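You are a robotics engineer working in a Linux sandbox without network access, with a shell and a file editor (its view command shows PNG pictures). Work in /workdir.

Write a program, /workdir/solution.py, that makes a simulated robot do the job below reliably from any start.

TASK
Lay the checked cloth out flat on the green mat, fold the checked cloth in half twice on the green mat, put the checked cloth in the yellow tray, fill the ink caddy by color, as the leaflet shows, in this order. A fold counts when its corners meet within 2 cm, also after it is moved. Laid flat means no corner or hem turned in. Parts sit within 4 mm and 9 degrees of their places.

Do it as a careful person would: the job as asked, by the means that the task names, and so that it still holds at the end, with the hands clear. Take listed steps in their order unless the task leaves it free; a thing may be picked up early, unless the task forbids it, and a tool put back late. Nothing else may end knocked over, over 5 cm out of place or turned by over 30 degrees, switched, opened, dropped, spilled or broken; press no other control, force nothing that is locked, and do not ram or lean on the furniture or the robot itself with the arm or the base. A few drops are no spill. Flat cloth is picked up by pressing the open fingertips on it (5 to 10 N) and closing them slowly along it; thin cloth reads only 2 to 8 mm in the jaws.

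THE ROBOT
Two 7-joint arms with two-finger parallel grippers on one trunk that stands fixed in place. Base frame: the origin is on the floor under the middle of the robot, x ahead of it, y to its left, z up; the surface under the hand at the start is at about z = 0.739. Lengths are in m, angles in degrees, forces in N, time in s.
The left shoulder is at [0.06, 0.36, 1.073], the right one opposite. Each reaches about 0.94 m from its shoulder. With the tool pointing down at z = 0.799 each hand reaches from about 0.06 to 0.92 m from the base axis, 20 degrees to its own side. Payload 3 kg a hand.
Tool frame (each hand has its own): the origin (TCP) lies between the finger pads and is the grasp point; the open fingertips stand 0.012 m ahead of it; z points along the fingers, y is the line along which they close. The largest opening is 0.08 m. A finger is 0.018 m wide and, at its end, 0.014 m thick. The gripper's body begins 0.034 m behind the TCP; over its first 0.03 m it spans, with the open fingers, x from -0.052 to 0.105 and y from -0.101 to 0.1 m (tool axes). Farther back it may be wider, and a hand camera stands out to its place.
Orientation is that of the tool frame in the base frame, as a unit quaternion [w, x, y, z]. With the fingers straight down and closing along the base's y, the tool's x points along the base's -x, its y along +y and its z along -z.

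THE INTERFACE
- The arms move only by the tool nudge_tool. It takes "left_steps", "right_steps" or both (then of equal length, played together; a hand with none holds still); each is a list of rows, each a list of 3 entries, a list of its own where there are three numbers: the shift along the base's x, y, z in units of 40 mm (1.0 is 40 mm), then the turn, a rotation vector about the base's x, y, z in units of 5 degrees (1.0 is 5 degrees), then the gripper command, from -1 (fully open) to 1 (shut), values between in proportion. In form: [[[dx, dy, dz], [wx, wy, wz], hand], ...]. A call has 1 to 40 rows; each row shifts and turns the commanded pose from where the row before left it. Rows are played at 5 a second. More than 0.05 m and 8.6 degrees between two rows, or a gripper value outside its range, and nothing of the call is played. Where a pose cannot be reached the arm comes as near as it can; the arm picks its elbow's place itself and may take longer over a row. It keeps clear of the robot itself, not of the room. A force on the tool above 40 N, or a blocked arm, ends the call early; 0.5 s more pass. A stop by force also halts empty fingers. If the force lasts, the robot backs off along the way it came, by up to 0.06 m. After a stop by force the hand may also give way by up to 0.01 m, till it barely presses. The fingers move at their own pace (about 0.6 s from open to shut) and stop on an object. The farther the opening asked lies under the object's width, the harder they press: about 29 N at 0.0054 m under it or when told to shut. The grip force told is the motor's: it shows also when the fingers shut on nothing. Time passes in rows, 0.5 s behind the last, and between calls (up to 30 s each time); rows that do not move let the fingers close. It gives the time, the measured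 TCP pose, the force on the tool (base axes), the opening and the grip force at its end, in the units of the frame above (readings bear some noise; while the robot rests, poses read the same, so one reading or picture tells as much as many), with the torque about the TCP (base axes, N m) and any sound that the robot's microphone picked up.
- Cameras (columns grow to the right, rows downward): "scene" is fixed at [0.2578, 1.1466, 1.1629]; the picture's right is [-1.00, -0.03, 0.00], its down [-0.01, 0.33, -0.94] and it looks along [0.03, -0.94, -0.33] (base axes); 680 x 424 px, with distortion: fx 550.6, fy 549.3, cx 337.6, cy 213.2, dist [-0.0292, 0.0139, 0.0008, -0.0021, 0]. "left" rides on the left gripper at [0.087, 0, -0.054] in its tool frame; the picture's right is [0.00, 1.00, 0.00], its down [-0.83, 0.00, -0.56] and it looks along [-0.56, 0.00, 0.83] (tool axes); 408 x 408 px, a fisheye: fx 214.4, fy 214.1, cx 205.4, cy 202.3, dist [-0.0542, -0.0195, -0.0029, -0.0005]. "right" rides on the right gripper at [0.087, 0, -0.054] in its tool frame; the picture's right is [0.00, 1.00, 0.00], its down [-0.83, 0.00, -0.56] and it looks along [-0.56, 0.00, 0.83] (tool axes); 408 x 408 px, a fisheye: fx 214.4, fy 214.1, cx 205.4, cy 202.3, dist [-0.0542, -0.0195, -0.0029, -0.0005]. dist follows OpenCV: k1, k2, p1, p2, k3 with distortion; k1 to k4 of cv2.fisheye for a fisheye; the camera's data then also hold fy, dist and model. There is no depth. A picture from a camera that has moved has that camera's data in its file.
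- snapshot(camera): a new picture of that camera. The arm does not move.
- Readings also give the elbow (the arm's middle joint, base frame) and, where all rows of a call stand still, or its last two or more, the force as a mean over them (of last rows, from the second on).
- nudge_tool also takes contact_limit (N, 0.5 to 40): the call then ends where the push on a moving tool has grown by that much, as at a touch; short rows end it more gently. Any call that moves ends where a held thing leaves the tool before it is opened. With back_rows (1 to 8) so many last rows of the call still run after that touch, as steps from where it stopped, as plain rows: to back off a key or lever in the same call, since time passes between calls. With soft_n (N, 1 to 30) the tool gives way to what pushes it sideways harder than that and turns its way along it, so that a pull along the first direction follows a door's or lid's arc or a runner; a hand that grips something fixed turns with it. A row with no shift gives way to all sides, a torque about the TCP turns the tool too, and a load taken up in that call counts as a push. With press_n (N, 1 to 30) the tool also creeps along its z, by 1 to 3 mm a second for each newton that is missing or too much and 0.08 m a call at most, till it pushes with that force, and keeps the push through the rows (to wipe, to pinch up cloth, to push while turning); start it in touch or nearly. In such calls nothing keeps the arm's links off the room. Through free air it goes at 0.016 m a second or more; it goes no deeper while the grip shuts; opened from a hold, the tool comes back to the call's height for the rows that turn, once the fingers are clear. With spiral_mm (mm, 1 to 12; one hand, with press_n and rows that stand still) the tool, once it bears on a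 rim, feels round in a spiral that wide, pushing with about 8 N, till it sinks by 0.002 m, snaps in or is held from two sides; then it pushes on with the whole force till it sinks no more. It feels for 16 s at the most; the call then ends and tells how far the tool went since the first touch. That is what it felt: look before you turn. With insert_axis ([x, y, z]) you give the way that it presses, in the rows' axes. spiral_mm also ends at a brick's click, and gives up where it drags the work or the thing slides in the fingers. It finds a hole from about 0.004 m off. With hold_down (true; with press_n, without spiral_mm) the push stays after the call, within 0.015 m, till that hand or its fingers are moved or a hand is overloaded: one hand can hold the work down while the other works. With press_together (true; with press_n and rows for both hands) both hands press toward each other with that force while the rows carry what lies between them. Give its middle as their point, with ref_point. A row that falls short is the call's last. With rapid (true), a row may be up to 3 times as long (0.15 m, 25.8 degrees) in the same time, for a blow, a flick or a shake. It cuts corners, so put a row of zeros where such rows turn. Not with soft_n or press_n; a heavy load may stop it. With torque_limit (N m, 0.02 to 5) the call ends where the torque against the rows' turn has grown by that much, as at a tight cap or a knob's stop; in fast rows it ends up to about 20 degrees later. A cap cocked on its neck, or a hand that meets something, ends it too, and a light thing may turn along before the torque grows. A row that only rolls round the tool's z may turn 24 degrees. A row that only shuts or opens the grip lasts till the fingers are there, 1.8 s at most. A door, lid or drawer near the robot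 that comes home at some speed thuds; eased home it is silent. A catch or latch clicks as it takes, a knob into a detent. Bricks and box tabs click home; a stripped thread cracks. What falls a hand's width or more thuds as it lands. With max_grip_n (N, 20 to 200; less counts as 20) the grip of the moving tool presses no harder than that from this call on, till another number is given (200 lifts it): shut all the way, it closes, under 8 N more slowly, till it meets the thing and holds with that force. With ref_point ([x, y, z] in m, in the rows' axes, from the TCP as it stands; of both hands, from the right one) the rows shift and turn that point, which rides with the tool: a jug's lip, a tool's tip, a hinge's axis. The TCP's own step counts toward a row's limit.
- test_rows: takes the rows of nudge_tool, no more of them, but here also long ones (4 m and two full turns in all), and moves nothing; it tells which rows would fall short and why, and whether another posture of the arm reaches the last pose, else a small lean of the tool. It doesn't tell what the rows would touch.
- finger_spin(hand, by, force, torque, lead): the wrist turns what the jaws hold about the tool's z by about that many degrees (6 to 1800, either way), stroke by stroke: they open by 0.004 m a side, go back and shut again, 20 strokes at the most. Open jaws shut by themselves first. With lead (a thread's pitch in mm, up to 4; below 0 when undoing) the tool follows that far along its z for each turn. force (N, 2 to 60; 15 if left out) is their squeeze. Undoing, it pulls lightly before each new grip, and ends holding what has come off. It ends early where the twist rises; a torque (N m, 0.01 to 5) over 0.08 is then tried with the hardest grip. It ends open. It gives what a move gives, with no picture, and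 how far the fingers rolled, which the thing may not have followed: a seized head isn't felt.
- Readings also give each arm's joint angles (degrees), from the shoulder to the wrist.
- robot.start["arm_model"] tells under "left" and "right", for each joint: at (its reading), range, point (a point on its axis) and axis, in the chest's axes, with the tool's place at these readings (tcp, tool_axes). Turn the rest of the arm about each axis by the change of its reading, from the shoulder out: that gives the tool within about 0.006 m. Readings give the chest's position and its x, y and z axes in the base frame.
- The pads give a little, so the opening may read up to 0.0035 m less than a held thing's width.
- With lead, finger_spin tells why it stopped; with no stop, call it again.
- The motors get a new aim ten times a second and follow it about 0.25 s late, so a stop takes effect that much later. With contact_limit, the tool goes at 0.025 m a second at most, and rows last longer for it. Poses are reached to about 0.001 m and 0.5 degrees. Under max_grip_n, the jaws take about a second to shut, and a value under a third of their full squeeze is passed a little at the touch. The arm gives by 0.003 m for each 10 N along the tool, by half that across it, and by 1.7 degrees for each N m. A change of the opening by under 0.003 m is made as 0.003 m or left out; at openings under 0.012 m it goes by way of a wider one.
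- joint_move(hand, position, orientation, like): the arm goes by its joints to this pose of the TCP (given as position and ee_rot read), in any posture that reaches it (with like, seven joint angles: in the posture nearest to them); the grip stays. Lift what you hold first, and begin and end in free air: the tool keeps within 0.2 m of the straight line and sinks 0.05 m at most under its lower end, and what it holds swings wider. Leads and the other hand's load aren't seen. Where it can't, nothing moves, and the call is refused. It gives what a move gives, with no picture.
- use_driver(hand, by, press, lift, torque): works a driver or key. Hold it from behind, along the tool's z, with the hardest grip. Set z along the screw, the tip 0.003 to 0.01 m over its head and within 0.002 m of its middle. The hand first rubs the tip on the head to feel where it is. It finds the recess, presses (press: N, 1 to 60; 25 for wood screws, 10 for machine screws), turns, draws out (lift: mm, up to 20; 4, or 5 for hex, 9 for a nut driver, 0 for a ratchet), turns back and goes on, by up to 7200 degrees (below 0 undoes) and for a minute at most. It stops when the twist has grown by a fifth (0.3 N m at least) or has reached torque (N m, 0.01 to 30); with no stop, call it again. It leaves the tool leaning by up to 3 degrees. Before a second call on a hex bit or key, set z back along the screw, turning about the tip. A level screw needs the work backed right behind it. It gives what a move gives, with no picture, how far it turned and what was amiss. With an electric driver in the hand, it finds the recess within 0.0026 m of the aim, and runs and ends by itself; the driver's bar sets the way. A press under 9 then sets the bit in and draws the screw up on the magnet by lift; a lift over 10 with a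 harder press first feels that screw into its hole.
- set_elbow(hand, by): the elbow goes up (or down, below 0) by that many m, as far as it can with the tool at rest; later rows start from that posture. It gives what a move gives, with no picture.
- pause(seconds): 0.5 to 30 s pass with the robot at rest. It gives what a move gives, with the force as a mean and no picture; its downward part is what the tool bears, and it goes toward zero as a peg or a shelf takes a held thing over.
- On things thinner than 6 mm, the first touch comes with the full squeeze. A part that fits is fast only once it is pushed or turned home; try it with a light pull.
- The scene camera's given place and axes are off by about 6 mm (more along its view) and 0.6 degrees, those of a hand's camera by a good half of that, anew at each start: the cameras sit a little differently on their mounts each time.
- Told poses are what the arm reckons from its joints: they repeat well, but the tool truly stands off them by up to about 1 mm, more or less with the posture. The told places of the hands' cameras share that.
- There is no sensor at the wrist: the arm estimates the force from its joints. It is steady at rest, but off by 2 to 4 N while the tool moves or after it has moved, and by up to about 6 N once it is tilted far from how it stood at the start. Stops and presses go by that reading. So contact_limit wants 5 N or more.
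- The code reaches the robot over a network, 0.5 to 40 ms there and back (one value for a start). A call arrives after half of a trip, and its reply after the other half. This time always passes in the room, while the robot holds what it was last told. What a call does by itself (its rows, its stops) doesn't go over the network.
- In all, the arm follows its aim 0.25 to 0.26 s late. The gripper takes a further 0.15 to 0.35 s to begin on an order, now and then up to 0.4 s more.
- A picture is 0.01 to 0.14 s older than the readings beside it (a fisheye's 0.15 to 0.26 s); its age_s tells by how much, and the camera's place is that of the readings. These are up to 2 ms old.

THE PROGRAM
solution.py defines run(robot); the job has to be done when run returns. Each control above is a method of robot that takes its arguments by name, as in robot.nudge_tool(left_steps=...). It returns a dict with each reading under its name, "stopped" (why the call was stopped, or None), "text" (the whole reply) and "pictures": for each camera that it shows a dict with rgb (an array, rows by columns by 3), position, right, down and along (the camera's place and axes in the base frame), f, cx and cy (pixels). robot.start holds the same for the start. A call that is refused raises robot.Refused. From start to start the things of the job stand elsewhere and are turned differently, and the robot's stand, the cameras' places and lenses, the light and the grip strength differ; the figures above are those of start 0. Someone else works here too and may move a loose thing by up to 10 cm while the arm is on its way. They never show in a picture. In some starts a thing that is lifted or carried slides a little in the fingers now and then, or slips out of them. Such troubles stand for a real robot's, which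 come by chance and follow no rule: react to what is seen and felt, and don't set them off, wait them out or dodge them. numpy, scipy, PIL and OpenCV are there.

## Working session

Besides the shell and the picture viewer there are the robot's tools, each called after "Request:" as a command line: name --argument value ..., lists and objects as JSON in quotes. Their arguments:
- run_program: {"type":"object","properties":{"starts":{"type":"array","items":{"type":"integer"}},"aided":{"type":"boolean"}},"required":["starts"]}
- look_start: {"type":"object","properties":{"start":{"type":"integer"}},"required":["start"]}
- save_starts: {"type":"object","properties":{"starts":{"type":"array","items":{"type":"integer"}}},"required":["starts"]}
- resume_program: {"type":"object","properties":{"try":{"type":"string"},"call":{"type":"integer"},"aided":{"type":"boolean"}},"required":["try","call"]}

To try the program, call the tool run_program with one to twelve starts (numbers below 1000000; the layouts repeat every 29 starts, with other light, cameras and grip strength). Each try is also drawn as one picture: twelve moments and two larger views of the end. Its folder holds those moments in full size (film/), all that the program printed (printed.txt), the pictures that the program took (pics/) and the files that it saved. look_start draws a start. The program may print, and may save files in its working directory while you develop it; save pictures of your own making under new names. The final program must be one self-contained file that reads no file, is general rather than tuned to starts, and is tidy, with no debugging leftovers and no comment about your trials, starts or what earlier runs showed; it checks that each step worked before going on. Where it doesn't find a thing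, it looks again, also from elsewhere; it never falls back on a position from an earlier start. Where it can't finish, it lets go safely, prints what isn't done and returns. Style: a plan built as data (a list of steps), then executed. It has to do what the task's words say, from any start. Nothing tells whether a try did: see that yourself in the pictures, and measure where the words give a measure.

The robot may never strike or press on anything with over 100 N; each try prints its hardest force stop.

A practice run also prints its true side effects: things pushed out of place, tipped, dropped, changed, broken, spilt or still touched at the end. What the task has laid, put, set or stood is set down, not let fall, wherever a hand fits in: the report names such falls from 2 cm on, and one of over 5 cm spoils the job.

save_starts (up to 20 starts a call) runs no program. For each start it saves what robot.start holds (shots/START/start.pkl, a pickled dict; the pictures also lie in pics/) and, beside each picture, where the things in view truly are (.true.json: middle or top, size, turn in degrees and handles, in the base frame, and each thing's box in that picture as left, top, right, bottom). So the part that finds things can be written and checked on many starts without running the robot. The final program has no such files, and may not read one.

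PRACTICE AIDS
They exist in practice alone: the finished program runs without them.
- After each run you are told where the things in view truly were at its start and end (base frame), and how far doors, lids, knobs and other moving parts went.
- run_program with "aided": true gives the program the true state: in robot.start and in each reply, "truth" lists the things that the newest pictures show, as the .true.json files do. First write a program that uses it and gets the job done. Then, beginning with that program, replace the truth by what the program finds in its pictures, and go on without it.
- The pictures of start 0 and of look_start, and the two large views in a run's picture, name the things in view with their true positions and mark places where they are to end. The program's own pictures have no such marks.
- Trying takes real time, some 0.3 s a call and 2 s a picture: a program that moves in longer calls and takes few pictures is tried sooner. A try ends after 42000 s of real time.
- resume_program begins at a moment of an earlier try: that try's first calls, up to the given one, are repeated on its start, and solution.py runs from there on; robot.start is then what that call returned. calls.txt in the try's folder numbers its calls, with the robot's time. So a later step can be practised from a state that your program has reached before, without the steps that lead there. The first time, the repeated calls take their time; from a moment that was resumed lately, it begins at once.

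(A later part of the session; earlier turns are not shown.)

```bash
cd /workdir && cat src/00_head.py src/10_geometry.py src/20_camera.py src/30_arms.py
```

```text
"""Lay out, fold twice and stow the checked cloth, then fill the ink caddy by colour.

Lengths are in metres and angles in degrees, in the robot's base frame.
"""
from collections.abc import Callable
from contextlib import suppress
from dataclasses import dataclass, replace
from functools import cache
from itertools import product

import cv2
import numpy as np
from scipy import ndimage
from scipy.optimize import least_squares, minimize
from scipy.spatial import cKDTree
from scipy.spatial.transform import Rotation

HANDS = ("left", "right")
OTHER = {"left": "right", "right": "left"}
SIDE = {"left": 1.0, "right": -1.0}
UP = np.array([0.0, 0.0, 1.0])
ROUGH_TABLE_Z = 0.739
FULL_OPENING = 0.08
FINGERTIP = 0.013
FINGER_WIDTH = 0.018
FINGER_THICKNESS = 0.014
CAMERA = np.array([0.087, 0.0, -0.054])
BODY_CORNERS = np.array(list(product((-0.052, 0.105), (-0.101, 0.101), (-0.034, -0.1))))


class Trouble(Exception):
    """Something did not go as it should."""


# ---------------------------------------------------------------- geometry

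def unit(v):
    v = np.asarray(v, float)
    return v / max(np.linalg.norm(v), 1e-12)


def heading(angle):
    return np.array([np.cos(np.radians(angle)), np.sin(np.radians(angle))])


def angle_of(v):
    return float(np.degrees(np.arctan2(v[1], v[0])))


def wrap(angle, period=360.0):
    return (angle + period / 2) % period - period / 2


def at(xy, z):
    """Points of the plan view, lifted to the height z."""
    xy = np.asarray(xy, float)[..., :2]
    return np.concatenate([xy, np.broadcast_to(np.asarray(z, float)[..., None], xy[..., :1].shape)], -1)


def turn(axis, angle):
    return Rotation.from_rotvec(unit(axis) * np.radians(angle))


def facing(yaw, lean=0.0):
    """Fingers down with the camera behind them, seen along yaw; lean swings the fingertips ahead."""
    return turn(UP, yaw) * turn([0, 1, 0], 180.0 - lean)


@dataclass
class Pose:
    p: np.ndarray
    r: Rotation

    def shifted(self, shift):
        return Pose(self.p + shift, self.r)

    def raised(self, height):
        return self.shifted(UP * height)

    def turned(self, swing, pivot):
        return Pose(pivot + swing.apply(self.p - pivot), swing * self.r)

    def towards(self, other, share):
        swing = (other.r * self.r.inv()).as_rotvec()
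        return Pose(self.p + (other.p - self.p) * share, Rotation.from_rotvec(swing * share) * self.r)

    def gap(self, other):
        """Distance and angle to another pose."""
        return np.linalg.norm(other.p - self.p), np.degrees((other.r * self.r.inv()).magnitude())

    @property
    def yaw(self):
        return wrap(angle_of(self.r.apply([0, 1, 0])) - 90.0)

    @property
    def tip(self):
        return self.p + self.r.apply(UP) * FINGERTIP

    @property
    def body(self):
        """The corners of a box round the gripper's body and camera."""
        return self.p + self.r.apply(BODY_CORNERS)


def on_tips(xy, z, r):
    """The pose that has the fingertips over xy and their lowest edge at the height z."""
    edge = FINGER_WIDTH / 2 * abs(r.apply([1, 0, 0])[2])
    return Pose(at(xy, z + edge) - r.apply(UP) * FINGERTIP, r)


@dataclass
class Rect:
    """A rectangle in the plan view; size[0] lies along yaw."""
    centre: np.ndarray
    size: np.ndarray
    yaw: float

    @property
    def axes(self):
        return np.array([heading(self.yaw), heading(self.yaw + 90)])

    def world(self, local):
        return self.centre + np.asarray(local, float) @ self.axes

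    def local(self, xy):
        return (np.asarray(xy, float)[..., :2] - self.centre) @ self.axes.T

    def shifted(self, local):
        return Rect(self.world(local), self.size, self.yaw)

    def corners(self):
        return self.world(np.array([[1, 1], [-1, 1], [-1, -1], [1, -1]]) * self.size / 2)

    def inset(self, xy):
        """How far points lie inside the rectangle; below 0 for those outside."""
        return (self.size / 2 - np.abs(self.local(xy))).min(-1)

    def seen_along(self, yaw):
        """The same rectangle, described by the side that runs most nearly along yaw."""
        quarters = round(wrap(yaw - self.yaw) / 90)
        return Rect(self.centre, self.size[::-1] if quarters % 2 else self.size, wrap(self.yaw + 90 * quarters))

    @staticmethod
    def around(points):
        centre, size, yaw = cv2.minAreaRect(np.asarray(points, np.float32) * 1000)
        return Rect(np.array(centre) / 1000, np.array(size) / 1000, yaw)

    @staticmethod
    def along(outline):
        """The rectangle whose sides follow an outline best."""
        box = Rect.around(outline)

        def varied(v):
            return Rect(box.centre + v[:2] / 1000, box.size + v[2:4] / 1000, box.yaw + v[4])

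        return varied(least_squares(lambda v: varied(v).inset(outline) * 1000, np.zeros(5), loss="soft_l1").x)


class Grid:
    """A raster over a rectangle of the plan view."""

    def __init__(self, rect, cell):
        self.rect, self.cell = rect, cell
        self.shape = tuple(np.round(rect.size / cell).astype(int))
        self.xy = self.world(np.stack(np.indices(self.shape), -1))

    def world(self, index):
        return self.rect.world((np.asarray(index) - (np.array(self.shape) - 1) / 2) * self.cell)

    def index(self, xy):
        return self.rect.local(xy) / self.cell + (np.array(self.shape) - 1) / 2

    def read(self, raster, xy):
        """The raster's values at points; 0 outside it."""
        index = self.index(xy)
        values = ndimage.map_coordinates(raster.astype(np.float32), index.reshape(-1, 2).T, order=1)
        return values.reshape(index.shape[:-1])

    def disc(self, radius):
        across = 2 * max(1, round(radius / self.cell)) + 1
        return cv2.getStructuringElement(cv2.MORPH_ELLIPSE, (across, across))

    def grown(self, mask, radius):
        """The mask widened by radius, or narrowed where that is below 0."""
        operation = cv2.dilate if radius > 0 else cv2.erode
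        return operation(mask.astype(np.uint8), self.disc(abs(radius)), borderValue=0) > 0

    def closed(self, mask, radius):
        return self.grown(self.grown(mask, radius), -radius)

    def opened(self, mask, radius):
        return self.grown(self.grown(mask, -radius), radius)

    def area(self, mask):
        return mask.sum() * self.cell ** 2

    def patches(self, mask, least_area):
        """The connected parts of a mask, the largest first."""
        labels, _ = ndimage.label(mask)
        sizes = np.bincount(labels.ravel())[1:] * self.cell ** 2
        return [labels == k + 1 for k in np.argsort(-sizes) if sizes[k] >= least_area]

    def outline(self, mask):
        contours, _ = cv2.findContours(mask.astype(np.uint8), cv2.RETR_EXTERNAL, cv2.CHAIN_APPROX_NONE)
        return self.world(max(contours, key=len)[:, 0, ::-1])


# ---------------------------------------------------------------- cameras

MOUNT_SPREAD = np.array([0.003] * 3 + [0.005] * 3)


class Picture:
    """A hand camera's picture. The mount corrects the camera's told place: a shift and a turn in its own axes."""
    WIDEST_RAY = 1.03
    BODY_SLOPE = 0.34
    FINGER_BOXES = ((0.011, -0.002, 0.017, -0.011, 0.015), (0.014, 0.001, 0.030, -0.040, -0.008))

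    def __init__(self, data, tool, opening, mount):
        self.data, self.tool, self.opening = data, tool, opening
        self.rgb = np.asarray(data["rgb"], np.float32)
        self.focal = np.array([data["f"], data["fy"]])
        self.middle = np.array([data["cx"], data["cy"]])
        self.angles = np.linspace(0, 1.3, 400)
        self.radii = self.angles * np.polyval([*data["dist"][::-1], 1.0], self.angles ** 2)
        self.remount(mount)
        self.clear = self.unhidden_pixels()

    def remount(self, mount):
        told = Rotation.from_matrix(np.array([self.data[k] for k in ("right", "down", "along")]).T)
        self.eye = np.asarray(self.data["position"]) + told.apply(mount[:3])
        self.axes = (told * Rotation.from_rotvec(mount[3:])).as_matrix()

    def pixels(self, points):
        seen = (np.asarray(points) - self.eye) @ self.axes
        off_axis = np.maximum(np.hypot(seen[..., 0], seen[..., 1]), 1e-9)
        radius = np.interp(np.arctan2(off_axis, seen[..., 2]), self.angles, self.radii, right=3.0)
        return self.middle + self.focal * seen[..., :2] * (radius / off_axis)[..., None]

    def rays(self, pixels):
        spread = (np.asarray(pixels, float) - self.middle) / self.focal
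        radius = np.maximum(np.linalg.norm(spread, axis=-1, keepdims=True), 1e-9)
        angle = np.interp(radius, self.radii, self.angles)
        return np.concatenate([spread / radius * np.sin(angle), np.cos(angle)], -1) @ self.axes.T

    def on_level(self, pixels, z):
        rays = self.rays(pixels)
        return self.eye + rays * ((z - self.eye[2]) / np.minimum(rays[..., 2:], -1e-3))

    def unhidden_pixels(self):
        """The pixels inside the lens's circle that neither the fingers nor the gripper's body cover."""
        clear = np.zeros(self.rgb.shape[:2], np.uint8)
        radius = self.focal[0] * np.interp(self.WIDEST_RAY, self.angles, self.radii)
        cv2.circle(clear, tuple(np.round(self.middle).astype(int).tolist()), int(radius), 1, -1)
        for side, (half, inner, outer, back, front) in product((1, -1), self.FINGER_BOXES):
            box = np.array(list(product((-half, half), (inner, outer), (back, front))))
            box[:, 1] = side * (box[:, 1] + self.opening / 2)
            corners = self.pixels(self.tool.p + self.tool.r.apply(box))
            cv2.fillConvexPoly(clear, cv2.convexHull(np.round(corners).astype(np.int32)), 0)
        rays = self.rays(np.stack(np.indices(clear.shape)[::-1], -1)) @ self.tool.r.as_matrix()
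        clear[rays[..., 2] < -self.BODY_SLOPE * rays[..., 0]] = 0
        return clear

    def colours(self, points):
        """The colours seen at a 2-D array of points, and which of the points are in view."""
        pixels = self.pixels(points).astype(np.float32)
        return (cv2.remap(self.rgb, pixels, None, cv2.INTER_LINEAR, borderMode=cv2.BORDER_REPLICATE),
                cv2.remap(self.clear, pixels, None, cv2.INTER_NEAREST) > 0)


def plan_view(pictures, grid, z):
    """The level z as seen from above, each spot taken from the camera nearest to it."""
    rgb = np.zeros(grid.shape + (3,), np.float32)
    best = np.full(grid.shape, np.inf)
    points = at(grid.xy, z)
    for picture in pictures:
        colours, seen = picture.colours(points)
        distance = np.where(seen, np.linalg.norm(points - picture.eye, axis=-1), np.inf)
        rgb[distance < best] = colours[distance < best]
        best = np.minimum(best, distance)
    return rgb, np.isfinite(best)


# ---------------------------------------------------------------- arms

class Arms:
    """Moves the two hands by absolute poses and openings, and takes their cameras' pictures."""
    ROW_TIME = 0.2
    WRIST_BACK, WRIST_ASIDE = 0.207, 0.088
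    STRETCH_RANGE = (0.235, 0.712)

    def __init__(self, robot):
        self.robot = robot
        self.state = robot.start
        chest = np.array(robot.start["chest position"])
        self.shoulder = {h: chest + [0.06, 0.36 * SIDE[h], 0.0] for h in HANDS}
        self.asked_opening = {h: FULL_OPENING for h in HANDS}
        self.mount = {h: np.zeros(6) for h in HANDS}

    def pose(self, hand):
        w, x, y, z = self.state[hand + "_ee_rot"]
        return Pose(np.array(self.state[hand + "_position"]), Rotation.from_quat([x, y, z, w]))

    def opening(self, hand):
        return self.state[hand + "_opening"]

    def picture(self, hand):
        data = self.robot.snapshot(camera=hand)["pictures"][hand]
        return Picture(data, self.pose(hand), self.opening(hand), self.mount[hand])

    def bearing(self, hand, xy):
        return angle_of(np.asarray(xy)[:2] - self.shoulder[hand][:2])

    def distance(self, hand, xy):
        return np.linalg.norm(np.asarray(xy)[:2] - self.shoulder[hand][:2])

    def twist(self, hand, pose):
        """How far the wrist is rolled from the middle of its range."""
        return wrap(pose.yaw - self.bearing(hand, pose.p) + 45 * SIDE[hand])

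    def reserve(self, hand, *poses):
        """How much reach is left at the worst of the poses; below 0 where one is out of reach."""
        least = np.inf
        for pose in poses:
            x, y, z = pose.r.inv().apply(self.shoulder[hand] - pose.p)
            stretch = np.hypot(np.hypot(x, y) - self.WRIST_ASIDE, z + self.WRIST_BACK)
            least = min(least, stretch - self.STRETCH_RANGE[0], self.STRETCH_RANGE[1] - stretch,
                        (152 - abs(self.twist(hand, pose))) * 0.004)
        return least

    def within_reach(self, hand, pose, reserve=0.02):
        """The pose, shifted along the line from the shoulder as little as it takes to reach it."""
        outward = at(heading(self.bearing(hand, pose.p)), 0)
        options = (pose.shifted(outward * shift) for shift in sorted(np.arange(-100, 60) * 0.005, key=abs))
        return next((option for option in options if self.reserve(hand, option) >= reserve), pose)

    @staticmethod
    def row(last, pose, opening):
        return [((pose.p - last.p) / 0.04).tolist(), ((pose.r * last.r.inv()).as_rotvec(degrees=True) / 5).tolist(),
                float(np.clip(1 - 2 * opening / FULL_OPENING, -1, 1))]

    def can_reach(self, hand, poses):
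        """Whether the robot says that the hand gets through all the poses."""
        rows = [self.row(last, pose, self.asked_opening[hand]) for last, pose in zip([self.pose(hand)] + poses, poses)]
        return "fall short" not in self.robot.test_rows(**{hand + "_steps": rows})["text"]

    def play(self, tracks, **options):
        """Plays a list of (pose, opening) for each hand, a row for each entry. Tells why it stopped, if it did."""
        rows = {}
        for hand, track in tracks.items():
            before = [self.pose(hand)] + [pose for pose, _ in track]
            rows[hand] = [self.row(last, *entry) for last, entry in zip(before, track)]
            self.asked_opening[hand] = track[-1][1]
        for first in range(0, max(map(len, rows.values())), 40):
            steps = {hand + "_steps": rows[hand][first:first + 40] for hand in rows}
            self.state = self.robot.nudge_tool(**steps, **options)
            if self.state["stopped"]:
                break
        return self.state["stopped"]

    def between(self, hand, start, goal, share):
        """A pose on the way to the goal, with the wrist rolling the way round that its range allows."""
        roll = (self.twist(hand, goal) - self.twist(hand, start)
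                + wrap(self.bearing(hand, goal.p) - self.bearing(hand, start.p)))
        if abs(wrap(goal.yaw - start.yaw)) < 20:
            roll = wrap(goal.yaw - start.yaw)
        pose = start.towards(Pose(goal.p, turn(UP, -roll) * goal.r), share)
        return Pose(pose.p, turn(UP, roll * share) * pose.r)

    def glide(self, goals, speed=0.2, opening=None, **options):
        """One straight move of each given hand, easing off at the end. Tells why it stopped, if it did."""
        starts = {hand: self.pose(hand) for hand in goals}
        rows = 1.0
        for hand, goal in goals.items():
            distance, angle = starts[hand].gap(self.between(hand, starts[hand], goal, 0.1))
            rows = max(rows, 10 * distance / (speed * self.ROW_TIME), 10 * angle / 7.5)
        pace = np.ones(int(np.ceil(rows)))
        if speed > 0.06 and rows > 1:
            pace = np.r_[0.5, pace[1:], 0.45, 0.15]
        shares = np.cumsum(pace) / pace.sum()
        return self.play({hand: [(self.between(hand, starts[hand], goal, share),
                                  self.asked_opening[hand] if opening is None else opening) for share in shares]
                          for hand, goal in goals.items()}, **options)

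    def move(self, goals, speed=0.2, opening=None, within=0.004):
        """Brings each given hand to its goal, or raises Trouble."""
        for _ in range(3):
            stopped = self.glide(goals, speed, opening)
            gaps = np.array([self.pose(hand).gap(goal) for hand, goal in goals.items()]).max(0)
            if gaps[0] <= within and gaps[1] <= 0.5 + 400 * within:
                return
            if stopped and "force" in stopped:
                raise Trouble("a hand met something on its way")
        if gaps[0] > within + 0.006 or gaps[1] > 5:
            raise Trouble("a hand cannot reach its goal")

    def lift(self, hands, height, speed=0.15):
        self.move({hand: self.pose(hand).raised(height) for hand in hands}, speed, within=0.01)

    def set_opening(self, hands, opening, **options):
        return self.play({hand: [(self.pose(hand), opening)] for hand in hands}, **options)

    def swing_elbow_out(self, hand):
        """Close to the shoulder, the arm presses steadily only with its elbow low."""
        above = self.state[hand + "_elbow"][2] - self.shoulder[hand][2]
        if self.distance(hand, self.pose(hand).p) < 0.42 and above > 0.18:
            self.state = self.robot.set_elbow(hand=hand, by=0.16 - above)

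    def is_wound_up(self, hand, way):
        """Whether a joint would come near the end of its range on the way."""
        start, angles = self.pose(hand), self.state[hand + "_joint angles"]
        if abs(angles[0] + wrap(self.bearing(hand, way[-1].p) - self.bearing(hand, start.p))) > 160:
            return True
        return angles[5] < 5 and not self.can_reach(hand, [
            self.between(hand, last, pose, share) for last, pose in zip([start] + way, way) for share in (0.33, 0.67, 1.0)])

    def unwind(self, hand, pose):
        """Brings the hand to the pose by the arm's joints, with the elbow up over the shoulder."""
        self.state = self.robot.joint_move(hand=hand, position=pose.p.tolist(), like=[0, 0, 0, 130, 0, 55, 0],
                                           orientation=np.roll(pose.r.as_quat(), 1).tolist())

    def touch_down(self, hand, goal, force=5.0, speed=0.015):
        """Goes slowly towards the goal until the hand meets something; tells whether it did."""
        return bool(self.glide({hand: goal}, speed, contact_limit=force))
```

Request:
run_program --starts '[20,49,6,27]' --aided true

```text
start 20: the program ran to its end; ended at 77 s after 60 calls; force stops 0; side effects: none; picture: runs/174_start20/film.png
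truly, at the start (base frame, m): checked cloth middle [0.365, -0.148, 0.772], its own corners [[0.359, -0.089, 0.749], [0.354, -0.134, 0.746], [0.391, -0.185, 0.747], [0.411, -0.096, 0.746]], 22% lying open; green mat top [0.472, -0.456, 0.747], turned -86.0 degrees; yellow tray top [0.594, -0.098, 0.749], turned -84.0 degrees; pink ink cube middle [0.314, -0.757, 0.756], turned 128.0 degrees; pink dauber middle [0.401, -0.723, 0.771], turned -113.0 degrees; pink ink refill middle [0.326, -0.813, 0.775], turned 95.0 degrees; yellow ink cube middle [0.376, -0.866, 0.756], turned -80.0 degrees; yellow dauber middle [0.467, -0.869, 0.771], turned 129.0 degrees; yellow ink refill middle [0.474, -0.804, 0.775], turned 166.0 degrees; blue ink cube middle [0.314, -0.697, 0.756], turned 89.0 degrees; blue dauber middle [0.461, -0.751, 0.771], turned -101.0 degrees; blue ink refill middle [0.33, -0.9, 0.775], turned 113.0 degrees; folded blue baby t-shirt middle [0.429, 0.137, 0.774]; folded blue baby t-shirt middle [0.424, 0.13, 0.755]; oak ink caddy middle [0.589, -0.774, 0.756], turned -86.0 degrees; ink caddy leaflet middle [0.809, -0.489, 0.878], turned -95.0 degrees
truly, at the end (base frame, m): checked cloth middle [0.365, -0.148, 0.772], its own corners [[0.359, -0.089, 0.749], [0.354, -0.134, 0.746], [0.391, -0.185, 0.747], [0.411, -0.096, 0.746]], 22% lying open; green mat top [0.472, -0.456, 0.747], turned -86.0 degrees; pink ink cube middle [0.314, -0.757, 0.756], turned 128.0 degrees; pink dauber middle [0.401, -0.723, 0.771], turned -113.0 degrees; pink ink refill middle [0.326, -0.813, 0.775], turned 95.0 degrees; yellow ink cube middle [0.376, -0.866, 0.756], turned -80.0 degrees; yellow dauber middle [0.467, -0.869, 0.771], turned 129.0 degrees; yellow ink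 refill middle [0.474, -0.804, 0.775], turned 166.0 degrees; blue ink cube middle [0.314, -0.697, 0.756], turned 89.0 degrees; blue dauber middle [0.461, -0.751, 0.771], turned -101.0 degrees; blue ink refill middle [0.33, -0.9, 0.775], turned 113.0 degrees; folded blue baby t-shirt middle [0.429, 0.137, 0.774]; folded blue baby t-shirt middle [0.424, 0.13, 0.755]; oak ink caddy middle [0.589, -0.774, 0.756], turned -86.0 degrees
Done: find the mat and the table's edge
Trouble: neither arm has room to open out the cloth at the table's edge
Trouble: neither arm has room to open out the cloth at the table's edge
Trouble: neither arm has room to open out the cloth at the table's edge
Trouble: neither arm has room to open out the cloth at the table's edge
Done: take the hands clear
Not done: lay the cloth out flat on the mat
Not done: fold the cloth in half
Not done: fold the cloth in half again
Not done: put the cloth in the tray
Not done: fill the ink caddy by colour

start 49: the program ran to its end; ended at 76 s after 60 calls; force stops 0; side effects: none; picture: runs/174_start49/film.png
truly, at the start (base frame, m): checked cloth middle [0.365, -0.148, 0.772], its own corners [[0.359, -0.089, 0.749], [0.354, -0.134, 0.746], [0.391, -0.185, 0.747], [0.411, -0.096, 0.746]], 22% lying open; green mat top [0.472, -0.456, 0.747], turned -86.0 degrees; yellow tray top [0.594, -0.097, 0.749], turned -84.0 degrees; pink ink cube middle [0.315, -0.757, 0.756], turned 128.0 degrees; pink dauber middle [0.401, -0.723, 0.771], turned -113.0 degrees; pink ink refill middle [0.326, -0.813, 0.775], turned 95.0 degrees; yellow ink cube middle [0.376, -0.866, 0.756], turned -80.0 degrees; yellow dauber middle [0.467, -0.869, 0.771], turned 129.0 degrees; yellow ink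 refill middle [0.474, -0.804, 0.775], turned 166.0 degrees; blue ink cube middle [0.314, -0.697, 0.756], turned 89.0 degrees; blue dauber middle [0.461, -0.751, 0.771], turned -101.0 degrees; blue ink refill middle [0.33, -0.9, 0.775], turned 113.0 degrees; yellow tray middle [0.594, -0.097, 0.759], turned -84.0 degrees; folded blue baby t-shirt middle [0.429, 0.137, 0.774]; folded blue baby t-shirt middle [0.424, 0.13, 0.755]
truly, at the end (base frame, m): checked cloth middle [0.365, -0.148, 0.772], its own corners [[0.359, -0.089, 0.749], [0.354, -0.134, 0.746], [0.391, -0.185, 0.747], [0.411, -0.096, 0.746]], 22% lying open; green mat top [0.472, -0.456, 0.747], turned -86.0 degrees; yellow tray top [0.594, -0.097, 0.749], turned -84.0 degrees; pink ink cube middle [0.315, -0.757, 0.756], turned 128.0 degrees; pink dauber middle [0.401, -0.723, 0.771], turned -113.0 degrees; pink ink refill middle [0.326, -0.813, 0.775], turned 95.0 degrees; yellow ink cube middle [0.376, -0.866, 0.756], turned -80.0 degrees; yellow dauber middle [0.467, -0.869, 0.771], turned 129.0 degrees; yellow ink refill middle [0.474, -0.804, 0.775], turned 166.0 degrees; blue ink cube middle [0.314, -0.697, 0.756], turned 89.0 degrees; blue dauber middle [0.461, -0.751, 0.771], turned -101.0 degrees; blue ink refill middle [0.33, -0.9, 0.775], turned 113.0 degrees; folded blue baby t-shirt middle [0.429, 0.137, 0.774]; folded blue baby t-shirt middle [0.424, 0.13, 0.755]; oak ink caddy middle [0.59, -0.774, 0.756], turned -86.0 degrees
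Done: find the mat and the table's edge
Trouble: neither arm has room to open out the cloth at the table's edge
Trouble: neither arm has room to open out the cloth at the table's edge
Trouble: neither arm has room to open out the cloth at the table's edge
Trouble: neither arm has room to open out the cloth at the table's edge
Done: take the hands clear
Not done: lay the cloth out flat on the mat
Not done: fold the cloth in half
Not done: fold the cloth in half again
Not done: put the cloth in the tray
Not done: fill the ink caddy by colour

start 6: the program ran to its end; ended at 115 s after 76 calls; force stops 0; side effects: none; picture: runs/174_start6/film.png
truly, at the start (base frame, m): checked cloth middle [0.413, 0.317, 0.746], its own corners [[0.307, 0.489, 0.702], [0.297, 0.188, 0.68], [0.542, 0.165, 0.745], [0.566, 0.449, 0.773]], 85% lying open; green mat top [0.51, -0.067, 0.746], turned -91.0 degrees; yellow tray top [0.617, 0.305, 0.748], turned -87.0 degrees; pink ink cube middle [0.368, -0.371, 0.755], turned -98.0 degrees; pink dauber middle [0.377, -0.446, 0.77], turned -134.0 degrees; pink ink refill middle [0.33, -0.445, 0.774], turned -1.0 degrees; yellow ink cube middle [0.348, -0.503, 0.755], turned -151.0 degrees; yellow dauber middle [0.419, -0.314, 0.77], turned 52.0 degrees; yellow ink refill middle [0.481, -0.384, 0.774], turned -70.0 degrees; blue ink cube middle [0.358, -0.312, 0.755], turned -106.0 degrees; blue dauber middle [0.422, -0.389, 0.77], turned -96.0 degrees; blue ink refill middle [0.466, -0.46, 0.774], turned -135.0 degrees; oak ink caddy middle [0.6, -0.395, 0.755], turned -91.0 degrees; yellow tray middle [0.617, 0.305, 0.758], turned -87.0 degrees; ink caddy leaflet middle [0.859, -0.218, 0.877], turned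 -87.0 degrees
truly, at the end (base frame, m): checked cloth middle [0.394, 0.244, 0.739], its own corners [[0.305, 0.386, 0.67], [0.309, 0.09, 0.684], [0.533, 0.145, 0.745], [0.517, 0.399, 0.775]], 68% lying open; green mat top [0.51, -0.067, 0.746], turned -91.0 degrees; yellow tray top [0.617, 0.305, 0.748], turned -87.0 degrees; pink ink cube middle [0.368, -0.371, 0.755], turned -98.0 degrees; pink dauber middle [0.377, -0.446, 0.77], turned -134.0 degrees; pink ink refill middle [0.33, -0.445, 0.774], turned -1.0 degrees; yellow ink cube middle [0.348, -0.503, 0.755], turned -151.0 degrees; yellow dauber middle [0.419, -0.314, 0.77], turned 52.0 degrees; yellow ink refill middle [0.481, -0.384, 0.774], turned -70.0 degrees; blue ink cube middle [0.358, -0.312, 0.755], turned -106.0 degrees; blue dauber middle [0.422, -0.389, 0.77], turned -96.0 degrees; blue ink refill middle [0.466, -0.46, 0.774], turned -135.0 degrees; folded blue baby t-shirt middle [0.477, 0.464, 0.768]; folded blue baby t-shirt middle [0.509, 0.512, 0.754]; oak ink caddy middle [0.6, -0.395, 0.755], turned -91.0 degrees; yellow tray middle [0.617, 0.305, 0.758], turned -87.0 degrees
Done: find the mat and the table's edge
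Trouble: the cloth is caught in the laundry
Trouble: the cloth is caught in the laundry
Trouble: the cloth is caught in the laundry
Trouble: the cloth is caught in the laundry
Done: take the hands clear
Not done: lay the cloth out flat on the mat
Not done: fold the cloth in half
Not done: fold the cloth in half again
Not done: put the cloth in the tray
Not done: fill the ink caddy by colour

start 27: the program ran to its end; ended at 96 s after 68 calls; force stops 0; side effects: none; picture: runs/174_start27/film.png
truly, at the start (base frame, m): checked cloth middle [0.368, 0.375, 0.742], its own corners [[0.249, 0.534, 0.694], [0.27, 0.235, 0.673], [0.504, 0.224, 0.759], [0.505, 0.52, 0.773]], 84% lying open; green mat top [0.503, 0.004, 0.744], turned -86.0 degrees; yellow tray top [0.578, 0.362, 0.746], turned -82.0 degrees; pink ink cube middle [0.365, -0.332, 0.753], turned -92.0 degrees; pink dauber middle [0.48, -0.395, 0.768], turned 132.0 degrees; pink ink refill middle [0.43, -0.412, 0.772], turned -156.0 degrees; yellow ink cube middle [0.369, -0.382, 0.753], turned -85.0 degrees; yellow dauber middle [0.466, -0.258, 0.768], turned 137.0 degrees; yellow ink refill middle [0.507, -0.309, 0.772], turned 1.0 degrees; blue ink cube middle [0.377, -0.279, 0.753], turned 12.0 degrees; blue dauber middle [0.444, -0.32, 0.768], turned -63.0 degrees; blue ink refill middle [0.386, -0.23, 0.772], turned 88.0 degrees; yellow tray middle [0.578, 0.362, 0.756], turned -82.0 degrees; oak ink caddy middle [0.622, -0.314, 0.753], turned -86.0 degrees; ink caddy leaflet middle [0.85, -0.132, 0.875], turned -78.0 degrees; folded blue baby t-shirt middle [0.46, 0.597, 0.771]
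truly, at the end (base frame, m): checked cloth middle [0.339, 0.294, 0.727], its own corners [[0.253, 0.419, 0.617], [0.28, 0.124, 0.662], [0.5, 0.181, 0.745], [0.433, 0.458, 0.756]], 73% lying open; green mat top [0.503, 0.004, 0.744], turned -86.0 degrees; yellow tray top [0.578, 0.362, 0.746], turned -82.0 degrees; pink ink cube middle [0.365, -0.332, 0.753], turned -92.0 degrees; pink dauber middle [0.48, -0.395, 0.768], turned 132.0 degrees; pink ink refill middle [0.43, -0.412, 0.772], turned -156.0 degrees; yellow ink cube middle [0.369, -0.382, 0.753], turned -85.0 degrees; yellow dauber middle [0.466, -0.258, 0.768], turned 137.0 degrees; yellow ink refill middle [0.507, -0.309, 0.772], turned 1.0 degrees; blue ink cube middle [0.377, -0.279, 0.753], turned 12.0 degrees; blue dauber middle [0.444, -0.32, 0.768], turned -63.0 degrees; blue ink refill middle [0.386, -0.23, 0.772], turned 88.0 degrees; folded blue baby t-shirt middle [0.427, 0.54, 0.766]; folded blue baby t-shirt middle [0.452, 0.586, 0.751]; yellow tray middle [0.578, 0.362, 0.756], turned -82.0 degrees; oak ink caddy middle [0.622, -0.314, 0.753], turned -86.0 degrees
Done: find the mat and the table's edge
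Trouble: the cloth is caught in the laundry
Trouble: the cloth is caught in the laundry
Trouble: the cloth is caught in the laundry
Trouble: the cloth is caught in the laundry
Done: take the hands clear
Not done: lay the cloth out flat on the mat
Not done: fold the cloth in half
Not done: fold the cloth in half again
Not done: put the cloth in the tray
Not done: fill the ink caddy by colour
```

```bash
cd /workdir && cat src/40_table.py src/50_sight.py
```

```text
# ---------------------------------------------------------------- colours

def greenness(rgb):
    red, green, blue = np.moveaxis(rgb, -1, 0)
    return np.where(green > 0.95 * blue, (green - red) / (green + red + 12), 0.0)


def redness(rgb):
    red, green, blue = np.moveaxis(rgb, -1, 0)
    return (red - green - np.maximum(green - blue, 0)) / (red + green + 12)


def yellowness(rgb):
    red, green, blue = np.moveaxis(rgb, -1, 0)
    return (np.minimum(red, green) - blue - 0.5 * np.abs(red - green)) / (green + blue + 12)


def blueness(rgb):
    red, green, blue = np.moveaxis(rgb, -1, 0)
    return np.where(blue > green, (blue - red) / (blue + red + 12), 0.0)


def without_cast(rgb, bare_table):
    """The colours rescaled so that the bare table, which covers much of the given mask, is grey."""
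    samples = rgb[bare_table]
    if len(samples) < 30:
        return rgb
    paleness = samples.min(1)
    pale = samples[paleness >= np.percentile(paleness, 60)]
    unclipped = pale[pale.max(1) < 250]
    white = np.median(unclipped if len(unclipped) > 0.2 * len(pale) else pale, 0) + 1
    return rgb * (white.mean() / white)


# ---------------------------------------------------------------- table and mat

MAT_SIZE = np.array([0.37, 0.41])
MAT_THICKNESS = 0.002
LEAFLET_SLOPE = 1.7


def rough_mat(pictures):
    """The mat's place from its green, or None where too little of it shows."""
    grid = Grid(Rect(np.array([0.62, 0.0]), np.array([1.0, 2.0]), 0.0), 0.005)
    green, other = np.zeros(grid.shape, bool), np.zeros(grid.shape, bool)
    for picture in pictures:
        rgb, seen = picture.colours(at(grid.xy, ROUGH_TABLE_Z))
        green |= seen & (greenness(rgb) > 0.15)
        other |= seen & ~grid.closed(redness(rgb) > 0.2, 0.02)
    patches = grid.patches(grid.opened(green, 0.01), 0.4 * MAT_SIZE.prod())
    if not patches:
        return None
    votes = cv2.GaussianBlur(np.where(patches[0], 1.0, -1.0 * other), (0, 0), 1.0)
    spots = Grid(Rect(np.zeros(2), MAT_SIZE, 0.0), 0.005).xy
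    box = Rect.around(grid.xy[patches[0]]).seen_along(0)

    def placed(v):
        return Rect(box.centre + v[:2] / 100, MAT_SIZE, box.yaw + v[2])

    return placed(minimize(lambda v: -grid.read(votes, placed(v).world(spots)).mean(), np.zeros(3),
                           method="Nelder-Mead", options={"initial_simplex": np.vstack([np.zeros(3), np.eye(3)])}).x)


def mat_edge_pixels(picture):
    """Where the mat's green meets the bare table, to a fraction of a pixel."""
    rgb = cv2.GaussianBlur(picture.rgb, (0, 0), 0.8)
    green = ndimage.binary_opening(greenness(rgb) > 0.13, iterations=2)
    spoilt = ndimage.binary_dilation((redness(rgb) > 0.2) | (picture.clear == 0), iterations=7)
    rim = np.argwhere(green & ~ndimage.binary_erosion(green) & ~spoilt)
    outward = -np.stack(np.gradient(ndimage.gaussian_filter(green * 1.0, 2.5)), -1)[tuple(rim.T)]
    outward /= np.maximum(np.linalg.norm(outward, axis=1, keepdims=True), 1e-9)
    steps = np.linspace(-3.5, 4.5, 17)
    profile = ndimage.map_coordinates(rgb[..., 0], (rim + steps[:, None, None] * outward).T, order=1)
    dark, light = profile[:, :1], profile[:, -1:]
    rise = np.clip((profile - dark) / np.maximum(light - dark, 1), 0, 1)
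    edge = rim + outward * (steps[-1] + 0.25 - 0.5 * rise.sum(1, keepdims=True))
    return edge[light[:, 0] > 1.8 * dark[:, 0], ::-1]


class Table:
    """Knows where the mat lies and how high, and brings the hands and their cameras about over it."""

    def __init__(self, arms):
        self.arms = arms
        self.mat = self.edge = None
        self.mat_z = ROUGH_TABLE_Z + MAT_THICKNESS

    @property
    def z(self):
        return self.mat_z - MAT_THICKNESS

    def shortfall(self, hand, spots, r):
        """How much reach the hand lacks to work at all the spots with this orientation."""
        poses = [on_tips(xy, self.mat_z + height, r) for xy in spots for height in (0.0, 0.1)]
        return max(0.018 - self.arms.reserve(hand, *poses), 0.0)

    def leaning(self, hand, spots, yaw, lean=0.0):
        """The orientation along yaw, as near to the given lean as lets the hand work at all the spots."""
        leans = sorted(range(-40, 23, 2), key=lambda other: abs(other - lean))
        return min((facing(yaw, other) for other in leans), key=lambda r: self.shortfall(hand, spots, r))

    def stance(self, spots, yaws, hands=HANDS):
        """The hand that suits work at the spots best, and its orientation at each: along one of the yaws or against it."""
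        def strain(option):
            hand, rs = option
            twist = max(abs(self.arms.twist(hand, on_tips(xy, self.z, r))) for xy, r in zip(spots, rs))
            return (max(200 * self.shortfall(hand, [xy], r) + 8 * (1 + r.apply(UP)[2]) for xy, r in zip(spots, rs))
                    + (twist / 150) ** 2 + abs(self.arms.distance(hand, np.mean(spots, 0)) - 0.5))

        return min(((hand, [self.leaning(hand, [xy], yaw + flip) for xy in spots])
                    for hand, yaw, flip in product(hands, yaws, (0, 180))), key=strain)

    def rest_pose(self, hand, clear_of):
        """A place for an idle hand, up and well to its own side of the given point."""
        aside = np.clip(SIDE[hand] * clear_of[1] + 0.42, 0.30, 0.85)
        xy = np.array([0.38, SIDE[hand] * aside])
        return Pose(at(xy, self.z + 0.27), facing(self.arms.bearing(hand, xy)))

    def make_room(self, hand, xy):
        """Takes the other hand out of the way of work at xy, unless it holds something."""
        other = OTHER[hand]
        now, rest = self.arms.pose(other), self.rest_pose(other, xy)
        if self.arms.asked_opening[other] and SIDE[other] * (rest.p[1] - now.p[1]) > 0.07:
            self.travel({other: rest})

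    def withdraw(self):
        self.travel({hand: self.rest_pose(hand, self.mat.centre) for hand in HANDS}, FULL_OPENING, clearance=0.15)

    def hands_clear(self):
        return all(self.arms.pose(hand).p[2] > self.z + 0.15 for hand in HANDS)

    def travel(self, goals, opening=None, clearance=0.11, speed=0.24):
        """Takes hands to their goals, keeping that high over the table on the way."""
        def lifted(pose):
            return pose.raised(max(0.0, self.z + clearance - pose.p[2]))

        arms = self.arms
        if any(arms.pose(hand).p[2] < self.z + clearance - 0.01 for hand in goals):
            arms.move({hand: lifted(arms.pose(hand)) for hand in goals}, speed, within=0.01)
        for hand, goal in goals.items():
            if arms.asked_opening[hand] and arms.is_wound_up(hand, self.way_to(hand, lifted(goal))):
                self.unwind(hand)
            for pose in self.way_to(hand, lifted(goal))[:-1]:
                arms.move({hand: pose}, speed, within=0.02)
        arms.move({hand: lifted(pose) for hand, pose in goals.items()}, speed, opening, within=0.008)
        if any(pose.p[2] < self.z + clearance for pose in goals.values()):
            arms.move(goals, min(speed, 0.15))

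    def unwind(self, hand):
        ahead = Pose(at(self.arms.shoulder[hand][:2] + [0.44, 0.0], self.z + 0.3), facing(0))
        self.make_room(hand, ahead.p)
        self.arms.glide({hand: Pose(ahead.p, self.arms.pose(hand).r)})
        self.arms.unwind(hand, ahead)

    def way_to(self, hand, goal):
        """The poses that lead to the goal. Where the straight way leaves the arm's reach, the hand turns at an easy distance."""
        arms, start = self.arms, self.arms.pose(hand)
        if arms.reserve(hand, *(arms.between(hand, start, goal, share) for share in np.linspace(0.1, 0.9, 9))) >= 0:
            return [goal]
        easy = arms.shoulder[hand][:2] + 0.55 * heading(arms.bearing(hand, (start.p + goal.p) / 2))
        return [Pose(at(easy, max(start.p[2], goal.p[2])), r) for r in (start.r, goal.r)] + [goal]

    def short_of_leaflet(self, pose):
        """The pose, drawn back as far as it takes to keep the gripper off the leaflet, which leans behind the mat."""
        x, y = self.mat.local(pose.body).T
        excess = (x - MAT_SIZE[0] / 2 - (pose.body[:, 2] - self.z) / LEAFLET_SLOPE).max() + 0.02
        return pose.shifted(at(self.mat.axes[0], 0) * -excess) if excess > 0 and y.min() < 0.19 else pose

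    def look_from(self, hand, pose):
        pose = self.arms.within_reach(hand, self.short_of_leaflet(pose))
        self.make_room(hand, pose.p)
        self.travel({hand: pose}, FULL_OPENING if self.arms.asked_opening[hand] else 0.0)
        return self.arms.picture(hand)

    def look_at(self, hand, xy, height, yaw=None, lean=-12.0):
        """A picture of the spot xy from about that height."""
        yaw = self.arms.bearing(hand, xy) if yaw is None else yaw
        eye = at(xy - heading(yaw) * 0.05 * height, self.z + height)
        poses = [Pose(eye - r.apply(CAMERA), r) for r in (facing(yaw, lean + more) for more in (0, 7, 14))]
        return self.look_from(hand, max(poses, key=lambda pose: min(self.arms.reserve(hand, pose), 0.02)))

    def nearer_hand(self, xy):
        return min(HANDS, key=lambda hand: abs(self.arms.distance(hand, xy) - 0.45))

    def find_mat(self):
        arms = self.arms
        pictures = [arms.picture(hand) for hand in HANDS]
        for aside in (0.22, 0.6, None):
            self.mat = rough_mat(pictures)
            if self.mat is not None:
                return
            if aside is not None:
                self.travel({h: Pose(np.array([0.45, aside * SIDE[h], 1.15]), facing(0)) for h in HANDS})
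                pictures += [arms.picture(hand) for hand in HANDS]
        raise Trouble("the green mat is not to be seen")

    def survey(self):
        """Finds the mat, feels its height, and learns from its edges how the cameras sit on the hands."""
        self.find_mat()
        feeler = self.nearer_hand(self.mat.centre)
        views = {}
        for hand in (OTHER[feeler], feeler):
            bearing = self.arms.bearing(hand, self.mat.centre)
            views[hand] = [self.look_at(hand, self.mat.centre, height, bearing + swing * SIDE[hand], lean)
                           for height, swing, lean in ((0.24, 50, -20), (0.32, 0, -10), (0.18, -30, 5),
                                                       (0.22, -100, -15))]
        self.fit_cameras(views, height_felt=False)
        self.feel_mat(feeler, views[feeler])
        self.fit_cameras(views, height_felt=True)
        self.find_edge()

    def find_edge(self):
        """Finds how far before the mat's middle the table ends."""
        spot = self.mat.world([-MAT_SIZE[0] / 2, 0.0])
        band = Grid(Rect(spot - self.mat.axes[0] * 0.045, np.array([0.08, 0.36]), self.mat.yaw), 0.001)
        rgb, seen = plan_view([self.look_at(self.nearer_hand(spot), spot, 0.22, self.mat.yaw)], band, self.z)
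        rise = np.percentile(np.gradient(rgb.min(-1), axis=0) * seen, 65, axis=1)
        self.edge = self.mat.local(band.xy[ndimage.gaussian_filter1d(rise, 1.0).argmax(), 0])[0]

    def feel_mat(self, hand, pictures):
        grid = Grid(self.mat, 0.005)
        rgb, _ = plan_view(pictures, grid, self.mat_z)
        room = ndimage.distance_transform_edt(np.pad(grid.closed(greenness(rgb) > 0.12, 0.005), 1))[1:-1, 1:-1]
        spot = grid.world(np.unravel_index(room.argmax(), room.shape))
        pose = Pose(at(spot, self.mat_z + FINGERTIP), facing(self.arms.pose(hand).yaw))
        self.travel({hand: pose.raised(0.018)}, opening=0.02)
        if not self.arms.touch_down(hand, pose.raised(-0.02)):
            raise Trouble("the mat is not where it was seen")
        self.mat_z = self.arms.pose(hand).p[2] - FINGERTIP
        self.arms.lift([hand], 0.1)

    def fit_cameras(self, views, height_felt):
        edges = {hand: [mat_edge_pixels(picture) for picture in views[hand]] for hand in HANDS}

        def unpack(v):
            mat = Rect(self.mat.centre + v[:2] * 0.01, MAT_SIZE + v[4] * 0.001, self.mat.yaw + v[2])
            z = self.mat_z + (0.0 if height_felt else v[3] * 0.01)
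            return mat, z, dict(zip(HANDS, v[5:].reshape(2, 6) * MOUNT_SPREAD))

        def misses(v):
            mat, z, mounts = unpack(v)
            out = []
            for hand in HANDS:
                for picture, pixels in zip(views[hand], edges[hand]):
                    picture.remount(mounts[hand])
                    points = picture.on_level(pixels, z)
                    pixel_size = ((points - picture.eye) ** 2).sum(1) / (picture.eye[2] - z) / picture.focal[0]
                    out.append(mat.inset(points) / pixel_size)
            return np.concatenate(out)

        v = np.zeros(17)
        for gate, scale in ((15.0, 2.0), (2.0, 0.4)):
            near = np.abs(misses(v)) < gate
            if near.sum() < 600:
                raise Trouble("the mat's edges are not to be made out")
            v = least_squares(lambda v: np.r_[misses(v)[near], 0.3 * v], v, loss="soft_l1", f_scale=scale).x
        self.mat, self.mat_z, self.arms.mount = unpack(v)


# ---------------------------------------------------------------- seeing the cloth and the tray

CLOTH_SIDE = 0.302
CLOTH_THICKNESS = 0.0011
CHECK_PERIOD = CLOTH_SIDE / 12
FAR, NEAR = 1, -1
TRAY_SIDE = 0.195
TRAY_RIM = 0.028
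TRAY_FLOOR = 0.004


def table_view(table, pictures, z, cell):
    """The mat and the table to its left in the plan view, in true colours: grid, colours and what is in view."""
    mat = table.mat
    grid = Grid(Rect(mat.world([0.125, 0.22]), np.array([0.65, 0.96]), mat.yaw), cell)
    rgb, seen = plan_view(pictures, grid, z)
    return grid, without_cast(rgb, seen & (mat.inset(grid.xy) < -0.01)), seen


def tray_in(table, picture):
    """The tray's rim, fitted to those of its edges that nothing covers; None where too little of it shows."""
    grid, rgb, seen = table_view(table, [picture], table.z + TRAY_RIM, 0.002)
    patches = grid.patches(grid.opened(grid.closed(seen & (yellowness(rgb) > 0.1), 0.004), 0.004), 0.3 * TRAY_SIDE ** 2)
    if not patches:
        return None
    outline = grid.outline(patches[0])
    covered = grid.grown(~seen, 0.006) | grid.grown(grid.opened(redness(rgb) > 0.2, 0.002), 0.022)
    edges = outline[grid.read(covered, outline) < 0.5]
    box = Rect.around(outline)

    def placed(v):
        return Rect(box.centre + v[:2] / 1000, np.full(2, TRAY_SIDE), box.yaw + v[2])

    def misses(v):
        return 1000 * np.r_[placed(v).inset(edges), np.minimum(placed(v).inset(outline), 0)]

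    tray = placed(least_squares(misses, np.zeros(3), loss="soft_l1").x)
    return tray if np.sum(np.abs(tray.inset(edges)) < 0.005) * grid.cell > 1.5 * TRAY_SIDE else None


class Sight:
    """The cloth as the pictures show it in the plan view."""

    def __init__(self, table, pictures, height=0.002):
        grid, rgb, seen = table_view(table, pictures, table.mat_z + height, 0.0015)
        self.grid = grid
        yellow = grid.opened(seen & (yellowness(rgb) > 0.1), 0.006)
        laundry = grid.opened(seen & (blueness(rgb) > 0.1) & (table.mat.inset(grid.xy) < -0.005), 0.004)
        laundry = ndimage.binary_fill_holes(laundry)
        self.red = red = np.where(seen, redness(rgb), 0.0)
        checks = grid.opened(red > 0.2, 0.002)
        checked = grid.closed((red > 0.07) & grid.grown(checks, 0.012), 0.014)
        inset = table.mat.inset(grid.xy)
        mask = seen & (greenness(rgb) < 0.1) & (checked | (inset > 0.005)) & ~yellow & ~laundry
        patches = grid.patches(grid.opened(mask, 0.003) & grid.grown(checks, 0.03), 0.003)
        if not patches:
            raise Trouble("the cloth is not to be seen")
        self.mask = ndimage.binary_fill_holes(patches[0])
        self.area = grid.area(self.mask)
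        self.middle = grid.xy[self.mask].mean(0)
        self.outline = grid.outline(self.mask)
        self.edges = self.outline[grid.read(grid.grown(seen, -0.005), self.outline) > 0.5]
        self.at_laundry = self.outline[grid.read(grid.grown(laundry, 0.01), self.outline) > 0.5]
        self.rect = Rect.along(self.outline).seen_along(table.mat.yaw)

    def extent(self, frame, aside):
        """Where the cloth begins and ends along the frame's first axis, that far aside of it."""
        local = frame.local(self.outline)
        band = local[np.abs(local[:, 1] - aside) < 0.012, 0]
        if not (np.any(band < 0) and np.any(band > 0)):
            raise Trouble("the cloth does not lie as it should")
        return np.median(band[band < 0]), np.median(band[band > 0])

    def halfway(self, frame, aside):
        """The place along the frame's first axis that has as many checks before it as behind it."""
        begin, end = self.extent(frame, aside)
        band = Grid(Rect(frame.world([(begin + end) / 2, aside]), np.array([end - begin - 0.004, CHECK_PERIOD]),
                         frame.yaw), 0.001)
        stripes = self.grid.read(self.red, band.xy).mean(1)
        along = frame.local(band.xy[:, 0])[:, 0]
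        wave = (stripes - ndimage.gaussian_filter1d(stripes, 20)) * np.exp(-2j * np.pi * along / CHECK_PERIOD)
        phase = np.unwrap(np.angle(ndimage.gaussian_filter1d(wave, 14, mode="constant")))
        count = along / CHECK_PERIOD + phase / (2 * np.pi)
        stripe_edge = np.round(count[0] + count[-1] - 0.5) / 2 + 0.25
        return np.interp(stripe_edge, count, along)

    def corners(self):
        """The outline's outermost points towards the corners of its rectangle."""
        outward = np.sign(self.rect.local(self.rect.corners()))
        return self.outline[(self.rect.local(self.outline) @ outward.T).argmax(0)]

    def hem_corners(self, end):
        """The left and the right corner at the FAR or the NEAR end."""
        return self.corners()[[0, 3] if end == FAR else [1, 2]]

    def hem(self, end):
        """A frame between the two corners at that end, its first axis pointing away from the robot."""
        left, right = self.hem_corners(end)
        return Rect((left + right) / 2, self.rect.size, angle_of(left - right) - 90)

    def corner_gaps(self):
        """How far the cloth stays from each corner of its rectangle."""
        return cKDTree(self.outline).query(self.rect.corners())[0]

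    def follow(self, frame, outline):
        """Where a frame has gone, judged by a part of the outline that was seen with it before."""
        local, edges = frame.local(outline), cKDTree(self.edges)

        def moved(v):
            return Rect(frame.centre + v[:2] / 1000, frame.size, frame.yaw + v[2] / 2)

        def misses(v):
            return np.r_[edges.query(moved(v).world(local))[0] * 1000, 0.1 * v]

        v = np.zeros(3)
        for scale in (6.0, 1.5):
            v = least_squares(misses, v, loss="cauchy", f_scale=scale).x
        return moved(v)
```

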